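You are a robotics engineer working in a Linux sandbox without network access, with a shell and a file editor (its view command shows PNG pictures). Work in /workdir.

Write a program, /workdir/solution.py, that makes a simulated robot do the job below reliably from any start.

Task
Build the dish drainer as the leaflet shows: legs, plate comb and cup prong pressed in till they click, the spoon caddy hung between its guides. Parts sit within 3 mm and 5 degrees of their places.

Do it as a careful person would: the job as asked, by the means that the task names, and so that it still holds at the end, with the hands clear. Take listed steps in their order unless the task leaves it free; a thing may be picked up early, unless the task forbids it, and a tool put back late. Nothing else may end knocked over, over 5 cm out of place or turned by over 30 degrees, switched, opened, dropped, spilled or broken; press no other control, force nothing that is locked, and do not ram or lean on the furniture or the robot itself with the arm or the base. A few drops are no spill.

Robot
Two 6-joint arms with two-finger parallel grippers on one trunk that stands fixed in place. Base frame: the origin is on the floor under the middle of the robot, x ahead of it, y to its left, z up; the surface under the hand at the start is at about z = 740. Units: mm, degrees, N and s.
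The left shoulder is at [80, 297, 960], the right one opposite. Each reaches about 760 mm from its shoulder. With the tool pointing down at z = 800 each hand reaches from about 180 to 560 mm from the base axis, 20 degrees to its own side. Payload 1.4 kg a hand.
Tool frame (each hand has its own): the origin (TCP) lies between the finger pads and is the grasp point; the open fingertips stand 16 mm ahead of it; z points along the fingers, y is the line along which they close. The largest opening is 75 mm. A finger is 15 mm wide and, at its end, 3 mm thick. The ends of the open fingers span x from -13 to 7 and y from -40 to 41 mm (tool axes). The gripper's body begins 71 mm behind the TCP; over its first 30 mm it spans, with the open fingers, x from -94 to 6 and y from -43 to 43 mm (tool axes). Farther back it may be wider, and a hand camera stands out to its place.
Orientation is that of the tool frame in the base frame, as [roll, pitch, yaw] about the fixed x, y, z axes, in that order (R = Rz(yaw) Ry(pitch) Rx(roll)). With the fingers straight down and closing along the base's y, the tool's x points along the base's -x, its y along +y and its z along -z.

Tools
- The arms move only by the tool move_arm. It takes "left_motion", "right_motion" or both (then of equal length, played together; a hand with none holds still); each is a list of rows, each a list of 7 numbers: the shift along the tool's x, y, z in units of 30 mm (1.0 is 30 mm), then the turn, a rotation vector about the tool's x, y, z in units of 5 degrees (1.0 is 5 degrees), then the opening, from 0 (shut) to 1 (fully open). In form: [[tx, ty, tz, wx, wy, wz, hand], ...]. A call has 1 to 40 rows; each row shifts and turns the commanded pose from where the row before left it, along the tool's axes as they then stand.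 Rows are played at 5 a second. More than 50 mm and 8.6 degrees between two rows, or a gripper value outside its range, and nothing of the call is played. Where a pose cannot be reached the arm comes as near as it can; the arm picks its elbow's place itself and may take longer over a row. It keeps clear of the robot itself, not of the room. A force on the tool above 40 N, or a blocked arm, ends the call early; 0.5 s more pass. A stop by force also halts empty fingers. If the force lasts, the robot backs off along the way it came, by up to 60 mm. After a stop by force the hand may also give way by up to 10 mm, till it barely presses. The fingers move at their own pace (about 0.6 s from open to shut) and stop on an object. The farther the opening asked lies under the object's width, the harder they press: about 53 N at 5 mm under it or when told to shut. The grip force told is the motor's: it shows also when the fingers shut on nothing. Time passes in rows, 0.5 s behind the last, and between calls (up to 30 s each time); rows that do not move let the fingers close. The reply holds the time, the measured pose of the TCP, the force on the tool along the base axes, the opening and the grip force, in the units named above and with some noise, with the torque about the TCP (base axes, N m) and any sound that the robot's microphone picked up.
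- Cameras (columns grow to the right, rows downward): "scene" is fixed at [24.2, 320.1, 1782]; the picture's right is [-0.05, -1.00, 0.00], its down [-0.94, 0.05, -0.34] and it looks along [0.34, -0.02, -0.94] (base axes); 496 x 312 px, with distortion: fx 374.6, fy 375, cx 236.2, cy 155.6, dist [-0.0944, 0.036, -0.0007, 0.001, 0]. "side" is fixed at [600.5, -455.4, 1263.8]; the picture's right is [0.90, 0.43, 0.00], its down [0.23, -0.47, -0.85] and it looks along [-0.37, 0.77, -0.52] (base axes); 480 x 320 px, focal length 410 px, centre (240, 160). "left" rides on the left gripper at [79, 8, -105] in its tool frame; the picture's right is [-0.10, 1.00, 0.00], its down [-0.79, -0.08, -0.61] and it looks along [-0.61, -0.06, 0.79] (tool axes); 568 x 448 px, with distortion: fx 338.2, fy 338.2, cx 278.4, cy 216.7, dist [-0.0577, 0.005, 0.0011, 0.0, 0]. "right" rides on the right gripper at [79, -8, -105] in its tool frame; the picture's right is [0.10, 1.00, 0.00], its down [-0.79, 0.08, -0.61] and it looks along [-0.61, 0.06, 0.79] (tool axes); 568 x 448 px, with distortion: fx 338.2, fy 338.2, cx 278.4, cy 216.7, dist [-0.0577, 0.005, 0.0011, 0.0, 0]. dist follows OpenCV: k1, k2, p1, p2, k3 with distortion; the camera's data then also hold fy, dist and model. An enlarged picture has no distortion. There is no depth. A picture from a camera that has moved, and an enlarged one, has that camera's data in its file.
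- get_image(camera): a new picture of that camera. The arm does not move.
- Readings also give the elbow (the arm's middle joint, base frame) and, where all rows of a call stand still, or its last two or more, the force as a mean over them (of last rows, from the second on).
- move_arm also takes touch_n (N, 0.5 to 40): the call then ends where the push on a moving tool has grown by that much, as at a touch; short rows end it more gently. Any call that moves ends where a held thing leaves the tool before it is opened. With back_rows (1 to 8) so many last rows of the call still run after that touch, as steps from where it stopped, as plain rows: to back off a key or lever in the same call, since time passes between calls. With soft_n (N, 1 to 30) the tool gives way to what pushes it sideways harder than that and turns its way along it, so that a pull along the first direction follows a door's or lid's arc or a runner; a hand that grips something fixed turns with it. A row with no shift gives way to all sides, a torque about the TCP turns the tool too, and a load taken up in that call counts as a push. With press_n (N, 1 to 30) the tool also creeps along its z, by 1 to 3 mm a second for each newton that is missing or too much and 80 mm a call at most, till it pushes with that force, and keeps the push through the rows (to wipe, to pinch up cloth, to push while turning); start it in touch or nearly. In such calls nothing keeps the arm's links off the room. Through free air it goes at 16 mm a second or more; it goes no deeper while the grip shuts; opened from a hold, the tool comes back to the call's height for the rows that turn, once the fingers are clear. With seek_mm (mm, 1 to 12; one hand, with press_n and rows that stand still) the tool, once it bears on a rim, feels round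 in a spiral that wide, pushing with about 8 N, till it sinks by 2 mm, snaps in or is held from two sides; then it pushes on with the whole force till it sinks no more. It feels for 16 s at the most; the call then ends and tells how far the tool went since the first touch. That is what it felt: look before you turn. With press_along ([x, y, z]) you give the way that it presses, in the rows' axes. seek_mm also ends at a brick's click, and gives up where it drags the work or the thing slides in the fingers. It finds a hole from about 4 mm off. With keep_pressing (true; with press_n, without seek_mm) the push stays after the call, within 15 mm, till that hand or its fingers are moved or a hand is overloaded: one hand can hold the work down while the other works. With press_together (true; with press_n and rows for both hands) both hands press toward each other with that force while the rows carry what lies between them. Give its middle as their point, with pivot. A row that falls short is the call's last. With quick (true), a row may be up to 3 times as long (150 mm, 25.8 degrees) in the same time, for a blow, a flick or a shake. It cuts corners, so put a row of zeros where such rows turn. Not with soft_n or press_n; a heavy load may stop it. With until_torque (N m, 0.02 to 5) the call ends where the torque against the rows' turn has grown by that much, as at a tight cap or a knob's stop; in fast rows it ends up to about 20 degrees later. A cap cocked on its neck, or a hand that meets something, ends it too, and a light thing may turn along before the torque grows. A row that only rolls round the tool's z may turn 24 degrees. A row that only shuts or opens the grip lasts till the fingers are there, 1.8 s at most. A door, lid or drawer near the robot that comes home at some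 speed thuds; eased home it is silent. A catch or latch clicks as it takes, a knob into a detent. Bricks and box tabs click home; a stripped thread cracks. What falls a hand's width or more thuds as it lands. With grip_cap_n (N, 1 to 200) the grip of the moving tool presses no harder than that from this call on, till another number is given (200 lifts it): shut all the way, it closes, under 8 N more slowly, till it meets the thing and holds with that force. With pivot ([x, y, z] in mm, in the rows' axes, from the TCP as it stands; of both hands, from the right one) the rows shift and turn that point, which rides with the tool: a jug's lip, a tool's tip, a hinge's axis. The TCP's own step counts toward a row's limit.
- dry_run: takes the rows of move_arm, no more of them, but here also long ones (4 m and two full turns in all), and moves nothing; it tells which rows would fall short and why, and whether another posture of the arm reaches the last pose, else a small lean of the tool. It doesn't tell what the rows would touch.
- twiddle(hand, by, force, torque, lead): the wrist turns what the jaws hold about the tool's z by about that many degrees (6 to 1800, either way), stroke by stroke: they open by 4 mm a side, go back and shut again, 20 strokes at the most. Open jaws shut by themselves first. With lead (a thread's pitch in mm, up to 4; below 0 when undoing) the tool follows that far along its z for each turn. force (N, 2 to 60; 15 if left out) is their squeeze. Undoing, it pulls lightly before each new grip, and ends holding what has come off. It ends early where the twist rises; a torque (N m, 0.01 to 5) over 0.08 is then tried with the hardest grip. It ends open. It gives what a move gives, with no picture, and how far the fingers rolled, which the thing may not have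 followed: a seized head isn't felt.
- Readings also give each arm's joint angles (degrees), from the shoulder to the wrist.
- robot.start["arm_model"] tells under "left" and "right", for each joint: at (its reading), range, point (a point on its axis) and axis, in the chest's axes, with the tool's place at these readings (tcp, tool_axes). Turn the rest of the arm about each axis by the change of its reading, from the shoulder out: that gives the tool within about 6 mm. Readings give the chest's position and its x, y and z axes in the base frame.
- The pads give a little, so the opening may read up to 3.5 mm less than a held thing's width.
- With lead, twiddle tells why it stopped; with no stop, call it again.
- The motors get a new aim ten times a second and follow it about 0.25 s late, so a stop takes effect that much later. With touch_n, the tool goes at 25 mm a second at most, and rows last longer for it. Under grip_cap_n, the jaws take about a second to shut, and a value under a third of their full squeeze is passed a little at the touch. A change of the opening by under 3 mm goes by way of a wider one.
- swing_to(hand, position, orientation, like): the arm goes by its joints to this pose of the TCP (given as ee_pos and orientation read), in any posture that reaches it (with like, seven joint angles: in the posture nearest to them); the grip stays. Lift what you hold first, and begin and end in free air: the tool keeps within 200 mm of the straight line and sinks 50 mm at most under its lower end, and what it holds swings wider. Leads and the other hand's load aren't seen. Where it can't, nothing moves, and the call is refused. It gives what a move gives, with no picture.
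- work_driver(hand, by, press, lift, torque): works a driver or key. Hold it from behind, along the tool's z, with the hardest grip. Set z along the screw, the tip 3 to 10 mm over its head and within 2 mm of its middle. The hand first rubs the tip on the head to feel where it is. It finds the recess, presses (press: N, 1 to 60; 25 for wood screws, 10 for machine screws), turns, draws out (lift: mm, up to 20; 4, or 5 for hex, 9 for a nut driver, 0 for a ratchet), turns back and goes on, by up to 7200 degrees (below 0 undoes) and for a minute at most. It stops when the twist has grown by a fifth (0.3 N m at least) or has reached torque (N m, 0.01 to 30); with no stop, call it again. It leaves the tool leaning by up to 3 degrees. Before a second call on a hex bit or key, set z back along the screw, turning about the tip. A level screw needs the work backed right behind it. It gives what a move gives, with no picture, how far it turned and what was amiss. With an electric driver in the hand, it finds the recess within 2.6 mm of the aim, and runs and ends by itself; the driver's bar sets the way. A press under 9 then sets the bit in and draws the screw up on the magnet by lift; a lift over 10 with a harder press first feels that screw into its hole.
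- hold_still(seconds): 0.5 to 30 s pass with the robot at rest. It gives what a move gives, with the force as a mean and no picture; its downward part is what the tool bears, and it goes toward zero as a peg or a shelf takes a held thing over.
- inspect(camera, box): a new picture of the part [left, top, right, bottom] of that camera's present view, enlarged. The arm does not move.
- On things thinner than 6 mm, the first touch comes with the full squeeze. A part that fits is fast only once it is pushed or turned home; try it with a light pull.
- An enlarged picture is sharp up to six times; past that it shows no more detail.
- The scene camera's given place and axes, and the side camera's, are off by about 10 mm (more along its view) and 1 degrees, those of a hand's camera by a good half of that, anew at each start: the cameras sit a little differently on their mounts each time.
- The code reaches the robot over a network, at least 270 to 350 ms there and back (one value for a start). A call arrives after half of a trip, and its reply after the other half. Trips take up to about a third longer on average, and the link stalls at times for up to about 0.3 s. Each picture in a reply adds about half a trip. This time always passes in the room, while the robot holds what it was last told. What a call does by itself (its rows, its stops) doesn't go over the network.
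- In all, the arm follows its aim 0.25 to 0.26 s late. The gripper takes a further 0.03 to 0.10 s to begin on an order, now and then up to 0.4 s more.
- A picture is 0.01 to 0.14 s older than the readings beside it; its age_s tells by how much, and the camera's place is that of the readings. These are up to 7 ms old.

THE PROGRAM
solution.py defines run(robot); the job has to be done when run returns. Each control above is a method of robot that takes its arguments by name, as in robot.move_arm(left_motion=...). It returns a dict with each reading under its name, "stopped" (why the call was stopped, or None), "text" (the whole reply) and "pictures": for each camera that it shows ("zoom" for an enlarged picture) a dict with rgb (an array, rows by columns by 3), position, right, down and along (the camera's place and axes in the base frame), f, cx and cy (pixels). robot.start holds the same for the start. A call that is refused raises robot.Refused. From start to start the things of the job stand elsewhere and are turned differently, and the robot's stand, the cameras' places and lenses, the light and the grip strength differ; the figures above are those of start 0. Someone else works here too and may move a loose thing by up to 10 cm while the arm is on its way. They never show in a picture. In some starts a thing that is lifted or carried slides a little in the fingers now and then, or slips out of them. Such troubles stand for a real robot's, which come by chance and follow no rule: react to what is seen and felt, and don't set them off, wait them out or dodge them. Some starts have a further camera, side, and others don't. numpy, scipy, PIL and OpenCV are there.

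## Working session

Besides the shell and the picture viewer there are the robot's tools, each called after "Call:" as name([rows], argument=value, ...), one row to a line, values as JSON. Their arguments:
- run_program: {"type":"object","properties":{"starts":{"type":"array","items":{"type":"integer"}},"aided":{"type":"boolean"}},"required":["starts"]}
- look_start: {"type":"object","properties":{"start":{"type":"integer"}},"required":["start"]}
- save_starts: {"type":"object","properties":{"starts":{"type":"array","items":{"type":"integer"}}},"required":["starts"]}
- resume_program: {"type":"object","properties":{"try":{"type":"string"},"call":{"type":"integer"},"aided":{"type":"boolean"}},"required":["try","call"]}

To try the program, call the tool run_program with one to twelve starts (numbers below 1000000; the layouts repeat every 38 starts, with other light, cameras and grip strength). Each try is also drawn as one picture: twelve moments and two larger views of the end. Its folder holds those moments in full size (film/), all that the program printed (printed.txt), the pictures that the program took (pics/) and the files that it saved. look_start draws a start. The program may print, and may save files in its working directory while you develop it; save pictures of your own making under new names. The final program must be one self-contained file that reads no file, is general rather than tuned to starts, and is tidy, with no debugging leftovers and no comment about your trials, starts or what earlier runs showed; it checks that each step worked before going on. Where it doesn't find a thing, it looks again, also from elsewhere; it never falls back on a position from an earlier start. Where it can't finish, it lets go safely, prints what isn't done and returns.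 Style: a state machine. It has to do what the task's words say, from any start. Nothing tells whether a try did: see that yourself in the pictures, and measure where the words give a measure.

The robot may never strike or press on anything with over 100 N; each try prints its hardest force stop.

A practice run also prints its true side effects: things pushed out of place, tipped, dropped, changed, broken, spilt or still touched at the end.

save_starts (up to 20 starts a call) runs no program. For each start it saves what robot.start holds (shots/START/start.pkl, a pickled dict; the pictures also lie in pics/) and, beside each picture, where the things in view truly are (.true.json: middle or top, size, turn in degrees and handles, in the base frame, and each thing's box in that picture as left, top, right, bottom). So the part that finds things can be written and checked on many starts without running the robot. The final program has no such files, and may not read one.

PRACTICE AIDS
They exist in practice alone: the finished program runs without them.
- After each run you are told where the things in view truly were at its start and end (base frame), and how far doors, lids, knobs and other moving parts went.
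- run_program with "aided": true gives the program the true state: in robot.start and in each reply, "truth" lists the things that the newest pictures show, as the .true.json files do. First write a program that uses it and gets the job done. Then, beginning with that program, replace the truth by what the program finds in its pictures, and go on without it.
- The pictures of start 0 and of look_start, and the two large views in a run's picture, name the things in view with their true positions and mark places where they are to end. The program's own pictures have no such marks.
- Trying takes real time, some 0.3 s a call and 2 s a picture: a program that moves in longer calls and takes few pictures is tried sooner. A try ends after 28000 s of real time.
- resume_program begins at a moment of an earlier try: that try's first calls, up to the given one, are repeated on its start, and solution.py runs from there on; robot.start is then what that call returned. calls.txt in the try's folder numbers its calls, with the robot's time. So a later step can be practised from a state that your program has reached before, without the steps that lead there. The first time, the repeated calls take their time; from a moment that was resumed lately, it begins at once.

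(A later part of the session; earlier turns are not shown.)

```bash
cd /workdir; cat src/d_parts.py src/e_belief.py
```

```text
# ---------------------------------------------------------------------------------------------- the kit, the hands
# A part's frame is at the middle of its foot, z up.

QUADRANTS = ((1, 1), (-1, 1), (-1, -1), (1, -1))
POSTS = [(115 * a, 70 * b) for a, b in QUADRANTS]
SOCKETS = [shift(x, y, 8) for x, y in POSTS]                            # a leg's places on the pan
HOLDERS = [shift(30 * a - 50, 30 * b - 50, 6) for a, b in QUADRANTS]    # a leg's places on the tray
BASKET_SEAT = shift(z=72)                                               # on the pan
BASKET_PLACES = {'comb': shift(-50, 0, 5), 'prong': shift(75, 0, 5), 'caddy': shift(60, -115.5, -14.5)}

# How a part goes in: from what height over its seat it is guided, the points that must meet, whether it clicks,
# the way aside that it keeps while coming down, and the way that it leans on its guide at the end.
Fitting = namedtuple('Fitting', 'depth feet clicks aside snug', defaults=(False, (0, 0), (0, 0)))
FITTINGS = {'leg': Fitting(14, [(0, 0, 0)], True),
            'basket': Fitting(13, [(x, y, 0) for x, y in POSTS]),
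            'comb': Fitting(9, [(-33, 0, 0), (33, 0, 0)], True),
            'prong': Fitting(9, [(0, 0, 0)], True),
            'caddy': Fitting(18, [(-20, 28, 60), (20, 28, 60)], False, (0, -12), (0, 0.9))}


def pan_shape():
    return Shape([rounded(142.5, 97.5, 15.5, 0, 18, rounded(139.8, 94.8, 13.5, 4, 18))]
                 + [tube(12.1, 6.3, 4, 22, x, y) for x, y in POSTS], 4)


def tray_shape():
    return Shape([rounded(135, 135, 17, 0, 10.6, rounded(132.4, 132.4, 15, 4, 10.6))]
                 + [lathe([(10.2, 4), (10.2, 20)], *holder[:2, 3]) for holder in HOLDERS], 5)


def basket_shape():
    solids = [box(-135, 135, -90, 90, *z, box(-131.5, 131.5, -86.5, 86.5, *z)) for z in ((45.8, 58), (0, 10.2))]
    solids.append(box(-131.5, 131.5, -26, 26, 0, 4.8))
    for k in (-1, 1):
        solids += [box(x - 5.6, x + 5.6, k * 90, k * 86.5, 10.2, 45.8) for x in np.linspace(-128.6, 128.6, 14)]
        solids += [box(k * 135, k * 131.5, y - 5.6, y + 5.6, 10.2, 45.8) for y in np.linspace(-80, 80, 9)]
    solids += [box(x - 5.3, x + 5.3, -86.5, 86.5, 0, 4.5) for x in range(-95, 96, 19)]
    solids += [tube(17, 5.6, 0, 12, x, y) for x, y in POSTS]
    solids += [lathe([(4, 4.8), (4, 11.5), (2.9, 14)], x, sides=12) for x in (-83, -17, 75)]
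    solids += [box(x - 2.7, x + 2.7, -90, -86.5, 58, 64) for x in (36, 84)]
    return Shape(solids, 7)


def leg_shape():
    return Shape([lathe(profile, sides=40) for profile in (
        [(9.55, 14), (9.55, 64)], [(5, 64), (5, 74.3), (3.1, 77)], [(5, 0), (6, 2), (6, 14)])], 2.5)


def comb_shape():
    fin = [(19.9, 4.6)] + [(7.9 + 12 * np.cos(a), 43 + 12 * np.sin(a)) for a in np.linspace(0, np.pi / 2, 6)]
    return Shape([box(0, k * 60, -22, 22, 0, 4.6, lathe([(4.5, 0), (4.5, 4.6)], k * 33)) for k in (-1, 1)]
                 + [Solid([(x + a * 1.9, b * y, z) for y, z in fin for a, b in QUADRANTS])
                    for x in range(-44, 45, 22)], 3)


def prong_shape():
    return Shape([lathe(profile, sides=40) for profile in (
        [(16, 0), (16, 11)], [(9.5, 11), (9.3, 45), (7, 82), (4, 87)])], 2.5)


def caddy_shape():
    return Shape([rounded(27.6, 24.8, 6.4, 0, 75, rounded(25.1, 22.3, 4.6, 3, 75)),
                  box(-20, 20, 23, 33, 72.5, 75), box(-20, 20, 30, 33, 54.4, 72.5)], 3)


def leaflet_shape():
    shape = Shape([Solid([(x, y, z) for x in (-210, 210) for y, z in ((-96, 0), (-94, 0), (94, 265), (96, 265))])], 8)
    shape.cloud = np.vstack([np.linspace((x, -95, 0), (x, 95, 265), 30) for x in range(-210, 211, 15)])
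    return shape


Grasp = namedtuple('Grasp', 'pose width opening cost')   # the tool's pose in the part's frame
LEANS = (0, 10, 18, 25, 30, 35, 40, 45, 50)


def grasps_at(x, y, z, headings, width, opening, cost=0.0):
    return [Grasp(pointing_down(x, y, z, heading, lean), width, opening, cost + ((lean - 12) / 20) ** 2)
            for heading in headings for lean in LEANS]


def tip_grasps(x, y, z, headings, width, opening, back):
    """Grasps from all round, with the TCP held back from the point, for a part that lies."""
    return [Grasp(pointing_down(x, y, z, heading, lean) @ shift(z=-back), width, opening, 4)
            for heading in headings for lean in range(-180, 180, 10)]


def basket_grasps():
    """Pinches of the top rail; the nearer to the basket's middle, the less it tips."""
    places = [(x, k * 88.2, 0) for x in (0, -30, 30, -60, 60, -90) for k in (-1, 1) if (x, k) != (30, -1)]
    places += [(k * 133.2, y, 90) for y in (0, -40, 40) for k in (-1, 1)]
    return [grasp for x, y, heading in places for grasp in
            grasps_at(x, y, 49, (heading, heading + 180), 3.5, 30, abs(y if heading else x) / 25 + heading / 45)]


def caddy_grasps():
    grasps = grasps_at(0, -4, 65, (90, -90), 55, 75)
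    for heading in (90, -90):
        grasps += sum((grasps_at(k * 26.4, -heading / 20, 67, (heading,), 2.5, 22, 1) for k in (-1, 1)), [])
    return grasps + grasps_at(-5, -23.5, 67, (0,), 2.5, 22, 0.7) + grasps_at(5, -23.5, 67, (180,), 2.5, 22, 0.7)


# turns: those that leave the part the same. rests: the ways it can stand or lie, upright first.
# rescues: further grasps, for when the usual ones won't do.
Kind = namedtuple('Kind', 'name shape colour turns rests grasps rescues')

# Where the edges hardly tell how a thing is turned: the number of such turns, and the marks that do tell.
MARKS = {'basket': (2, 'teal', [(36, -88, 61), (84, -88, 61)]),
         'tray': (4, 'white', [holder[:3, 3] + (0, 0, 50) for holder in HOLDERS])}


@lru_cache(None)
def kind(name):
    build, colour, symmetry, grasps, lying, rescues = {
        'pan': (pan_shape, 'grey', 2, [], [], []),
        'tray': (tray_shape, 'yellow', 1, [], [], []),
        'leaflet': (leaflet_shape, 'white', 1, [], [], []),
        'basket': (basket_shape, 'white', 1, basket_grasps(), [], []),
        'leg': (leg_shape, 'white', 24, grasps_at(0, 0, 46, (0,), 19, 42),
                [rot(0, 90)], tip_grasps(0, 0, 50, (0,), 19, 36, 9)),
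        'prong': (prong_shape, 'teal', 24, grasps_at(0, 0, 38, (0,), 19, 46) + grasps_at(0, 0, 54, (0,), 19, 46, 1),
                  [rot(0, 97)], tip_grasps(0, 0, 44, (0,), 19, 40, 6)),
        'comb': (comb_shape, 'teal', 2, grasps_at(0, 0, 47, (90,), 4, 15) + grasps_at(0, 0, 36, (0,), 40, 64),
                 [rot(0, 93), rot(0, 180)], tip_grasps(0, 0, 40, (90,), 4, 16, 0) + tip_grasps(0, 0, 20, (0,), 42, 64, 0)),
        'caddy': (caddy_shape, 'teal', 1, caddy_grasps(), [rot(0, 90), rot(0, -82), rot(1, 90), rot(1, -90), rot(0, 180)],
                  tip_grasps(0, 0, 45, (90, -90), 55, 75, 0) + tip_grasps(0, 0, 30, (0, 180), 50, 75, 0)),
    }[name]
    turns = np.array([rot(2, 360 * k / symmetry) for k in range(symmetry)])
    return Kind(name, build(), colour, turns, [np.eye(4)] + lying, grasps, rescues)


def resting(shape, rest, x, y, floor, yaw):
    """The pose of a shape that rests on a floor with its centre over (x, y)."""
    turned = rot(2, yaw) @ rest
    return shift(*(x, y) - apply(turned, shape.centre)[:2], floor - apply(turned, shape.corners)[:, 2].min()) @ turned


def yaws_of(kind_, rest, step):
    """The turns about the vertical that make a difference to a thing that rests this way."""
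    if kind_.name == 'leaflet':
        return np.arange(-135, -44, step)       # it faces its reader
    return np.arange(0, 360 / (len(kind_.turns) if abs(rest[2, 2]) > 0.99 else 1), step)


# Sections through a finger, from its tip: z, front x, back x, inner y, outer y.
FINGER = ((15.0, 4.4, -2.9, 0.1, 1.9), (14.8, 6.85, -6.4, 0.1, 2.1), (-9.8, 7.2, -26.4, 0.45, 6.2),
          (-18.7, 7.8, -34.5, 1.2, 8.3), (-36.7, 7.9, -49.3, 2, 16))
FINGER_ROOM = ((16, 7, -7, 0, 3), (-20, 8, -36, 0, 10), (-38, 8, -58, 0, 20), (-57, 8, -94, 0, 33))


def finger_solids(sections, width):
    return [Solid([(x, k * (width / 2 + y), z) for z, *spans in pair for x in spans[:2] for y in spans[2:]])
            for k in (-1, 1) for pair in zip(sections, sections[1:])]


@lru_cache(None)
def gripper_body(width, with_camera=True):
    """All that rides on the wrist: the fingers, their racks, the motor, and the camera on its rod."""
    rack = max(width / 2 + 33, 80 - width / 2)
    solids = finger_solids(FINGER_ROOM, width) + [box(-94, 6, -rack, rack, -72, -57), box(-94, 6, -43, 43, -100, -71),
                                                  lathe([(34, -100), (34, -200)], -44, sides=8)]
    return Body(solids + with_camera * [box(-10, 80, -12, 12, -140, -105), box(74, 102, -22, 22, -134, -102)])


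LINK_BODIES = {1: Body([box(-40, 40, -45, 45, -40, 305)]), 2: Body([box(-40, 280, -40, 40, -20, 100)]),
               3: Body([box(-35, 110, -40, 40, -35, 100)])}
# ---------------------------------------------------------------------------------------------- what is known where

class Belief:
    """A Kalman filter over the errors of all frames."""

    def __init__(self):
        self.frames, self.cov = [], np.zeros((0, 0))

    def add(self, frame, sigmas):
        self.frames.append(frame)
        self.cov = block_diag(self.cov, np.diag(np.square(sigmas)))
        return slice(len(self.cov) - len(sigmas), len(self.cov))

    def sensitivity(self, frame, seen_from):
        """How the errors move one frame against another, in the first one's axes."""
        slope = np.zeros((6, len(self.cov)))
        for sign, link in ((1, frame), (-1, seen_from)):
            while link is not None:
                slope[:, link.slot] += sign * link.twists()
                link = link.parent
        return adjoint(inv(frame.pose())) @ slope

    def learn(self, slope, cov, move, information):
        """Takes in a fit that went by this move from a guess with this covariance."""
        shared = self.cov @ slope.T
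        errors = shared @ np.linalg.solve(cov, move)
        self.cov -= shared @ np.linalg.solve(np.eye(len(cov)) + information @ cov, information) @ shared.T
        self.cov = (self.cov + self.cov.T) / 2
        for frame in self.frames:
            frame.correct(errors[frame.slot])

    def restate(self, slot, slope, fresh):
        """Makes some errors a linear function of all, plus fresh uncertainty."""
        shared = slope @ self.cov
        own = shared @ slope.T + fresh
        self.cov[slot], self.cov[:, slot] = shared, shared.T
        self.cov[slot, slot] = own


class Frame:
    """An uncertain pose that rides on a parent frame (None: the room)."""

    def __init__(self, belief, parent, local, sigmas):
        self.belief, self.parent, self.local = belief, parent, local
        self.slot = belief.add(self, sigmas)

    def pose(self):
        return pose_on(self.parent, self.local)

    def twists(self):
        return adjoint(self.pose())

    def correct(self, move):
        self.local = self.local @ from_move(move)


class Camera(Frame):
    def __init__(self, belief, name, picture, arm=None):
        view = View(picture)
        self.name, self.lens = name, view
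        self.moment, self.views = None, []
        if arm is None:
            super().__init__(belief, None, view.told, (10, 10, 15, 1, 1, 1))
        else:
            super().__init__(belief, arm, inv(arm.read_pose) @ view.told, (4, 4, 10, 0.4, 0.4, 0.4))


class Thing(Frame):
    def __init__(self, belief, name):
        super().__init__(belief, None, np.eye(4), np.zeros(6))
        self.name, self.kind, self.shape = name, kind(name), kind(name).shape
        self.found = self.fitted = False
        self.looks = 0      # how often the hand's camera has seen it sit the same way in that hand

    def centre(self):
        return apply(self.pose(), self.shape.centre)

    def covers(self, points):
        """Whether the points are within the thing's outline, seen from above."""
        return self.found & (abs(apply(inv(self.pose()), points)[..., :2]) < self.shape.high[:2]).all(-1)

    def spread(self, sideways, up, tilt, turn):
        """A covariance in the thing's own axes, from uncertainties about its centre in the room's."""
        slope = adjoint(inv(self.pose()) @ shift(*self.centre())) * (sideways, sideways, up, tilt, tilt, turn)
        if len(self.kind.turns) > 2:
            slope[5] = 0
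        return slope @ slope.T

    def holder(self):
        return None if isinstance(self.parent, Thing) else self.parent

    def unsettle(self, cov):
        """Allows for the thing, and what it is fitted to, having moved."""
        self.looks = 0
        if self.fitted:
            self.parent.unsettle(adjoint(self.local) @ cov @ adjoint(self.local).T)
        else:
            self.belief.cov[self.slot, self.slot] += cov

    def jostle(self):
        self.unsettle(self.spread(0.7, 0, 0, 0.3))

    def put(self, parent, local, *sigmas):
        """Forgets where the thing was; what it is fitted to comes along."""
        self.found = True
        if self.fitted:
            self.parent.put(parent, local @ inv(self.local), *sigmas)
        else:
            self.parent, self.local, self.looks = parent, local, 0
            self.belief.restate(self.slot, np.zeros((6, len(self.belief.cov))), self.spread(*sigmas))

    def ride_on(self, parent, *sigmas):
        """Hands the thing to another parent, where it is."""
        self.belief.restate(self.slot, self.belief.sensitivity(self, parent), self.spread(*sigmas))
        self.looks = 0
        self.parent, self.local = parent, self.pose() if parent is None else inv(parent.pose()) @ self.pose()

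    def feel(self, support, seat, sigmas):
        """Takes in that touch puts the thing at this pose on the support, as far as the sigmas say."""
        slope = self.belief.sensitivity(self, support)
        cov = slope @ self.belief.cov @ slope.T + 1e-4 * np.eye(6)
        gap = to_move(inv(self.pose()) @ pose_on(support, seat))
        noise = np.diag(np.square(sigmas))
        self.belief.learn(slope, cov, cov @ np.linalg.solve(cov + noise, gap), np.linalg.inv(noise))


def pose_on(support, seat):
    return seat if support is None else support.pose() @ seat
```

```bash
cd /workdir; cat src/f_arm.py src/g_scene.py
```

```text
# ----------------------------------------------------------------------------------------------------------- arms

class Setback(Exception):
    """A step didn't go as it should; the job looks again and goes on."""


class Arm(Frame):
    """One arm. As a frame it is the true tool, which differs from the readings by a shift of the base and, in each
    joint, an offset, sag under weight, backlash and a rest that changes with the posture."""

    STIFFNESS = np.array([1.2, 1.15, 1.4, 0.19, 0.19, 0.19])    # N m a degree
    FRICTION = np.array([0.2, 0.65, 0.5, 0.2, 0.27, 0.33])      # degrees that a moving joint trails its command
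    TRIM = np.array([0.05, -0.15, -0.1, 0, 0, 0])               # and that a joint at rest does
    WOBBLE = np.array([0.1, 0.07, 0.07, 0.15, 0.15, 0.15])

    def __init__(self, belief, robot, hand):
        super().__init__(belief, None, None, np.r_[12, 12, 12, 0.7, 0.7, 0.7, 3, 2, 2, 0, 0.04, 0.06, 0.3, 0.3, 0,
                                                   0.07, 0.03, 0.03, 0.07, 0.07, 0.07, self.WOBBLE])
        self.robot, self.hand = robot, hand
        self.errors = np.r_[np.zeros(9), 0, 0.05, 0.1, 0.6, 0.5, 0, -0.14, np.zeros(11)]
        self.held, self.sounds, self.camera = None, '', None
        self.command = self.pose_in(robot.start)
        self.read(robot.start)
        self.opening = self.width

    def pose_in(self, reply):
        pose = shift(*reply[self.hand + '_ee_pos'])
        pose[:3, :3] = Rotation.from_euler('xyz', reply[self.hand + '_orientation'], degrees=True).as_matrix()
        return pose

    def read(self, reply):
        self.reply = reply
        self.read_pose = self.pose_in(reply)
        self.joints = solve_joints(self.hand, self.read_pose)
        if np.isnan(self.joints).any():
            angles, mirror = reply[self.hand + '_joint angles'], -SIDE[self.hand]
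            self.joints = np.array([mirror * angles[0], angles[1], angles[3], angles[4],
                                    mirror * (90 - angles[5]), mirror * angles[6]])
        self.lag = np.nan_to_num(solve_joints(self.hand, self.command) - self.joints)
        self.width = reply[self.hand + '_grip_width']
        self.force = np.array(reply.get(self.hand + '_mean force') or reply[self.hand + '_contact_force'])
        self.causes = self.error_causes(self.joints, self.lag)
        self.correct(0)

    def error_causes(self, joints, lag=0):
        rubbing = np.clip(lag, -self.FRICTION, self.FRICTION)
        load = weight_torques(self.hand, joints) - self.STIFFNESS * (lag - rubbing)
        return np.array([np.ones(6), load, rubbing / self.FRICTION, np.ones(6)])

    def joint_errors(self, causes):
        return (causes * self.errors[3:].reshape(4, 6)).sum(0)

    def correct(self, errors):
        self.errors = self.errors + errors
        self.links = shift(*self.errors[:3]) @ link_frames(self.hand, self.joints + self.joint_errors(self.causes))
        self.local = self.links[-1]

    def twists(self):
        joints = np.transpose([adjoint(link)[:, 3 + axis] for link, axis in zip(self.links, JOINT_AXES)])
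        return np.hstack([np.eye(6, 3)] + [joints * cause for cause in self.causes])

    def joints_for(self, poses):
        """The readings at which the true tool has this pose; for an array of poses, nearly so."""
        true = solve_joints(self.hand, shift(*-self.errors[:3]) @ poses)
        near = true - self.joint_errors(self.error_causes(np.array([0, 70, 70, 20, 0, 0])))
        return near if true.ndim > 1 else true - self.joint_errors(self.error_causes(near))

    def joints_near(self, pose):
        """The same for one pose, which is drawn in where the arm would be too straight to feel forces."""
        inward = (arm_base(self.hand) - pose[:3, 3]) * (1, 1, 0)
        for way in range(0, 80, 2):
            joints = self.joints_for(shift(*way * inward / norm(inward)) @ pose)
            if joints[2] > 33:
                return joints
        raise Setback(f'the {self.hand} arm is too short')

    def take(self, reply):
        before = self.joints
        self.read(reply)
        kept = 0.98 * np.exp(-norm(self.joints - before) / 40)
        slot = slice(self.slot.stop - 6, self.slot.stop)
        self.belief.restate(slot, kept * np.eye(len(self.belief.cov))[slot], np.diag((1 - kept ** 2) * self.WOBBLE ** 2))
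        self.correct(np.r_[np.zeros(21), (kept - 1) * self.errors[-6:]])
        self.sounds += str(reply.get('heard') or '')

    def play(self, path):
        """Commands these joint angles, a row for each, or more where the step is too long for one."""
        rows, poses = [], [self.command]
        for joints in path:
            if np.isnan(joints).any():
                raise Setback(f'the {self.hand} arm is too short')
            start = poses[-1]
            move = to_move(inv(start) @ tool_pose(self.hand, np.clip(joints + self.TRIM, JOINT_LOW, JOINT_HIGH)))
            count = int(max(norm(move[:3]) / 48, norm(move[3:]) / 8.3)) + 1
            for k in range(count):
                poses.append(start @ from_move(move * (k + 1) / count))
                step = to_move(inv(poses[-2]) @ poses[-1])
                rows.append([*(step[:3] / 30).tolist(), *(step[3:] / 5).tolist(), min(self.opening / 75, 1.0)])
        for first in range(0, len(rows), 40):
            reply = self.robot.move_arm(**{self.hand + '_motion': rows[first:first + 40]})
            self.command = poses[min(first + 40, len(rows))]
            if reply['stopped']:
                self.command = self.pose_in(reply)
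            self.take(reply)
            if reply['stopped']:
                raise Setback(reply['stopped'])

    def aim(self):
        """The joint angles that the arm is being told."""
        return self.joints + self.lag - self.TRIM

    def travel(self, waypoints, pace=1.0):
        """Goes through these joint angles, easing in and out."""
        waypoints = np.array([self.aim(), *waypoints])
        poses = [tool_pose(self.hand, joints) for joints in waypoints]
        moves = np.array([to_move(inv(a) @ b) for a, b in zip(poses, poses[1:])])
        rows = np.r_[0, np.cumsum(np.maximum(norm(moves[:, :3]) / 26, norm(moves[:, 3:]) / 5) + 1e-6)] / pace
        times = rows[-1] * np.sin(np.linspace(0, np.pi / 2, int(rows[-1]) + 3)[1:]) ** 2
        self.play(np.transpose([np.interp(times, rows, column) for column in waypoints.T]))

    def line_to(self, pose, pace=0.5):
        """Moves the tool straight to the pose, leading each joint by what friction holds it back."""
        start = self.pose()
        move = to_move(inv(start) @ pose)
        path = np.array([self.joints_near(start @ from_move(move * share)) for share in np.linspace(0, 1, 7)[1:]])
        self.travel(path + np.clip((path - self.joints) / 0.4, -1, 1) * self.FRICTION, pace)

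    def rise(self, height):
        self.line_to(shift(z=height) @ self.pose())

    def nudge(self, move, point):
        """Adds a small move, in the room's axes and about the point, to the command."""
        moved = shift(*point) @ from_move(move) @ shift(*-point) @ self.pose()
        self.play([self.aim() + self.joints_for(moved) - self.joints_for(self.pose())])

    def miss(self, goal, points):
        """The way from the tool's pose to the goal, for each of the points, which ride on the tool."""
        return apply(goal, points) - apply(self.pose(), points)

    def lower(self, goal, points, tolerance=None):
        """Sinks to the goal in small steps; with a tolerance, it steers the points sideways to within that.
        False if something holds the tool up."""
        unanswered, waits, free_force = 0, 0, self.force[2]
        for _ in range(40):
            misses = self.miss(goal, points)
            above, aside = -misses[:, 2].mean(), norm(misses[:, :2]).max()
            wait = tolerance is not None and aside > tolerance + max(above, 0) / 3 + waits / 10
            if above < 1 and not wait:
                return True
            move = np.zeros(6)
            if tolerance is not None:
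                move = np.r_[0.55 * misses.mean(0), (0.25, 0.25, 0.5) * to_move(goal @ inv(self.pose()))[3:]]
            move[2] = -min(0.6 * above, 0 if wait else 3.5)
            self.nudge(move, apply(self.pose(), points).mean(0))
            sunk = above + self.miss(goal, points)[:, 2].mean()
            unanswered = max(unanswered - move[2] - 2.5 * sunk, 0)
            waits += wait
            if unanswered > 8 or unanswered > 1 and self.force[2] > free_force + 4.5 or waits > 12:
                break
        return False

    def push(self, goal, point, force):
        """Bears down at the point, with the tool held at the goal sideways."""
        goal = shift(z=self.pose()[2, 3] - goal[2, 3]) @ goal
        joints = self.joints_for(goal) + joint_torques(self.links[:6], point, (0, 0, -force)) / self.STIFFNESS
        self.play([self.aim() + (joints - self.aim()) * share for share in (0.33, 0.67, 1, 1)])

    def set_opening(self, opening, rows=5):
        self.opening = opening
        self.play([self.aim()] * rows)
# -------------------------------------------------------------------------------------------------------- looking

class Scene:
    """The arms, cameras and things, and the looking that keeps them up to date."""

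    FIT_NOISE = np.diag(np.square([0.15, 0.15, 0.25, 0.08, 0.08, 0.05]))
    SURE, SEEN = 0.55, 0.38     # scores of a fit

    def __init__(self, robot):
        self.robot, self.belief = robot, Belief()
        self.arms = [Arm(self.belief, robot, hand) for hand in SIDE]
        pictures = {name: robot.start['pictures'].get(name) or self.picture(name) for name in ('scene', *SIDE)}
        pictures.update(robot.start['pictures'])
        for arm in self.arms:
            arm.camera = Camera(self.belief, arm.hand, pictures[arm.hand], arm)
        self.fixed = [Camera(self.belief, name, pictures[name]) for name in ('scene', 'side') if name in pictures]
        self.things = [Thing(self.belief, name) for name in
                       ('tray', 'leaflet', 'basket', 'pan', 'comb', 'caddy', 'prong', 'leg', 'leg', 'leg', 'leg')]
        self.tray, self.leaflet, self.basket, self.pan, self.comb, self.caddy, self.prong, *self.legs = self.things
        self.large, self.inserts = self.things[:4], [self.comb, self.prong, self.caddy]
        self.parts = self.legs + [self.basket] + self.inserts       # in the leaflet's order

    def goals(self, part):
        """The places (support, seat) where a part belongs."""
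        if part.name == 'leg':
            return [(self.pan, socket) for socket in SOCKETS]
        if part is self.basket:
            return [(self.pan, BASKET_SEAT @ turn) for turn in self.pan.kind.turns if all(leg.fitted for leg in self.legs)]
        return [(self.basket, BASKET_PLACES[part.name])] if part.name in BASKET_PLACES and self.basket.fitted else []

    def free_seats(self, part):
        """The places made for a part, those on the tray too, that no other part is in."""
        others = [thing.pose()[:3, 3] for thing in self.things if thing.found and thing.kind is part.kind and thing is not part]
        return [(support, seat) for support, seat in [(self.tray, holder) for holder in HOLDERS if part.name == 'leg'] + self.goals(part)
                if support.found and all(norm((support.pose() @ seat)[:3, 3] - other) > 15 for other in others)]

    def sits_at(self, part, support, seat):
        off = to_move(inv(seat) @ part.local)
        return part.parent is support and norm(off[:3]) < 2.5 and norm(off[3:]) < min(4, 150 / part.shape.radius)

    def picture(self, name):
        return self.robot.get_image(camera=name)['pictures'][name]

    def view(self, camera, point=None, radius=0.0):
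        """A picture, enlarged round the point if one is given. One taken since the arms last moved will do."""
        moment = max(arm.reply['time'] for arm in self.arms)
        if camera.moment != moment:
            camera.moment, camera.views = moment, []
        lens, corners, suitable = camera.lens, None, [view for view in camera.views if view.f[0] < 1.05 * camera.lens.f[0]]
        if point is not None:
            seen = apply(inv(camera.pose()), point)
            half = max(radius * lens.f[0] * norm(seen) / max(seen[2], 1) ** 2, lens.size[1] / 12)
            if lens.shows(seen) and half < lens.size[1] / 2.4:
                middle = np.clip(lens.project(seen), half, lens.size - half)
                corners = np.r_[middle - half, middle + half].astype(int).tolist()
                suitable = [view for view in camera.views if view.f[0] > 0.35 * lens.f[0] * lens.size[1] / half
                            and view.shows(seen + 0.6 * radius * np.array([(1, 1, 0), (-1, -1, 0)])).all()]
        if not suitable:
            suitable = [View(self.robot.inspect(camera=camera.name, box=corners)['pictures']['zoom'] if corners
                             else self.picture(camera.name))]
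            camera.views += suitable
        return suitable[-1]

    def blockers(self, camera, thing):
        bodies = [(other.shape, other.pose(), -0.5) for other in self.things if other.found and other is not thing]
        for arm in self.arms:
            bodies.append((gripper_body(round(arm.width), camera is not arm.camera), arm.pose(), 0.5))
            if camera is not arm.camera:
                bodies += [(body, arm.links[link], 0) for link, body in LINK_BODIES.items()]
        return [(body, inv(camera.pose()) @ pose, margin) for body, pose, margin in bodies]

    def doubt(self, camera, frame):
        """The covariance of a frame's pose as the camera sees it."""
        slope = self.belief.sensitivity(frame, camera)
        return slope @ self.belief.cov @ slope.T + self.FIT_NOISE

    def fit(self, camera, view, thing, slack=0):
        return fit_shape(view, thing.shape, inv(camera.pose()) @ thing.pose(), self.doubt(camera, thing) + slack,
                         self.blockers(camera, thing))

    def accept(self, camera, frame, fit):
        move = to_move(inv(frame.pose()) @ camera.pose() @ fit.pose)
        self.belief.learn(self.belief.sensitivity(frame, camera), self.doubt(camera, frame), move, fit.information)

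    def observe(self, camera, view, thing):
        """True if the picture shows the thing about where it should be, False if not, None if it can't tell.
        The thing is taken to have shifted a little where that fits clearly better."""
        best, best_slack = self.fit(camera, view, thing), None
        if best is None:
            return None
        shifts = ([(2, 2, 3, 3), (5, 6, 10, 6)] if thing.holder() else
                  [(2, 0.2, 0.1, 1)] * bool(best.amount > 60) if thing in self.large else [(2.5, 0.5, 1, 2)] * (not thing.fitted))
        for sigmas in shifts[:1 + (best.score < self.SURE)]:
            slack = thing.spread(*sigmas)
            fit = self.fit(camera, view, thing, slack)
            if fit.amount > 0.6 * best.amount and fit.score > max(best.score + 0.04, self.SEEN + 0.05) + 4 / (fit.amount + 10):
                best, best_slack = fit, slack
        if best.score < self.SEEN + 4 / (best.amount + 10):
            return False if best.score < self.SEEN - 4 / (best.amount + 10) else None
        if best_slack is not None:
            thing.unsettle(best_slack)
        thing.looks += thing.holder() is not None
        if thing.looks <= 3:
            self.accept(camera, thing, best)
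        return True

    def observe_all(self, camera, view, target=None):
        """Observes all that a picture shows, a held thing first, then by how much shows of each. Small things other
        than the target are left out while they could be mistaken for each other."""
        def rank(thing):
            shown = view.shows(apply(inv(camera.pose()) @ thing.pose(), thing.shape.cloud)).mean()
            return thing.holder() is not None, shown * thing.shape.radius

        return {thing: self.observe(camera, view, thing) for thing in sorted(self.things, key=rank, reverse=True)
                if thing.found and thing is not self.leaflet
                and (thing is target or thing in self.large or np.trace(self.doubt(camera, thing)[:3, :3]) < 150)}

    def confirm(self, thing):
        """False if the fixed cameras show that the thing isn't where it should be."""
        verdict = True
        for camera in self.fixed:
            seen = self.observe(camera, self.view(camera, thing.centre(), thing.shape.radius + 20), thing)
            if seen:
                return True
            verdict &= seen is None
        return verdict

    def loose(self):
        """The things that can get elsewhere by themselves; the basket stands for all that it is built up with."""
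        return [thing for thing in self.things if not thing.holder() and not (thing.fitted and FITTINGS[thing.name].clicks)
                and not (thing is self.pan and self.basket.fitted)]

    def missing(self):
        return [thing for thing in self.things if not thing.found and thing is not self.leaflet]

    def see_fingers(self, arm, view):
        """Finds the fingers in a picture of the hand's own camera, which tells how that camera sits."""
        fingers = Shape(finger_solids(FINGER, arm.width), 1.5, outline_only=True)
        fit = fit_shape(view, fingers, inv(arm.camera.local), self.doubt(arm.camera, arm), ())
        if fit is not None and fit.score > self.SEEN:
            self.accept(arm.camera, arm, fit._replace(information=fit.information / 2))
```

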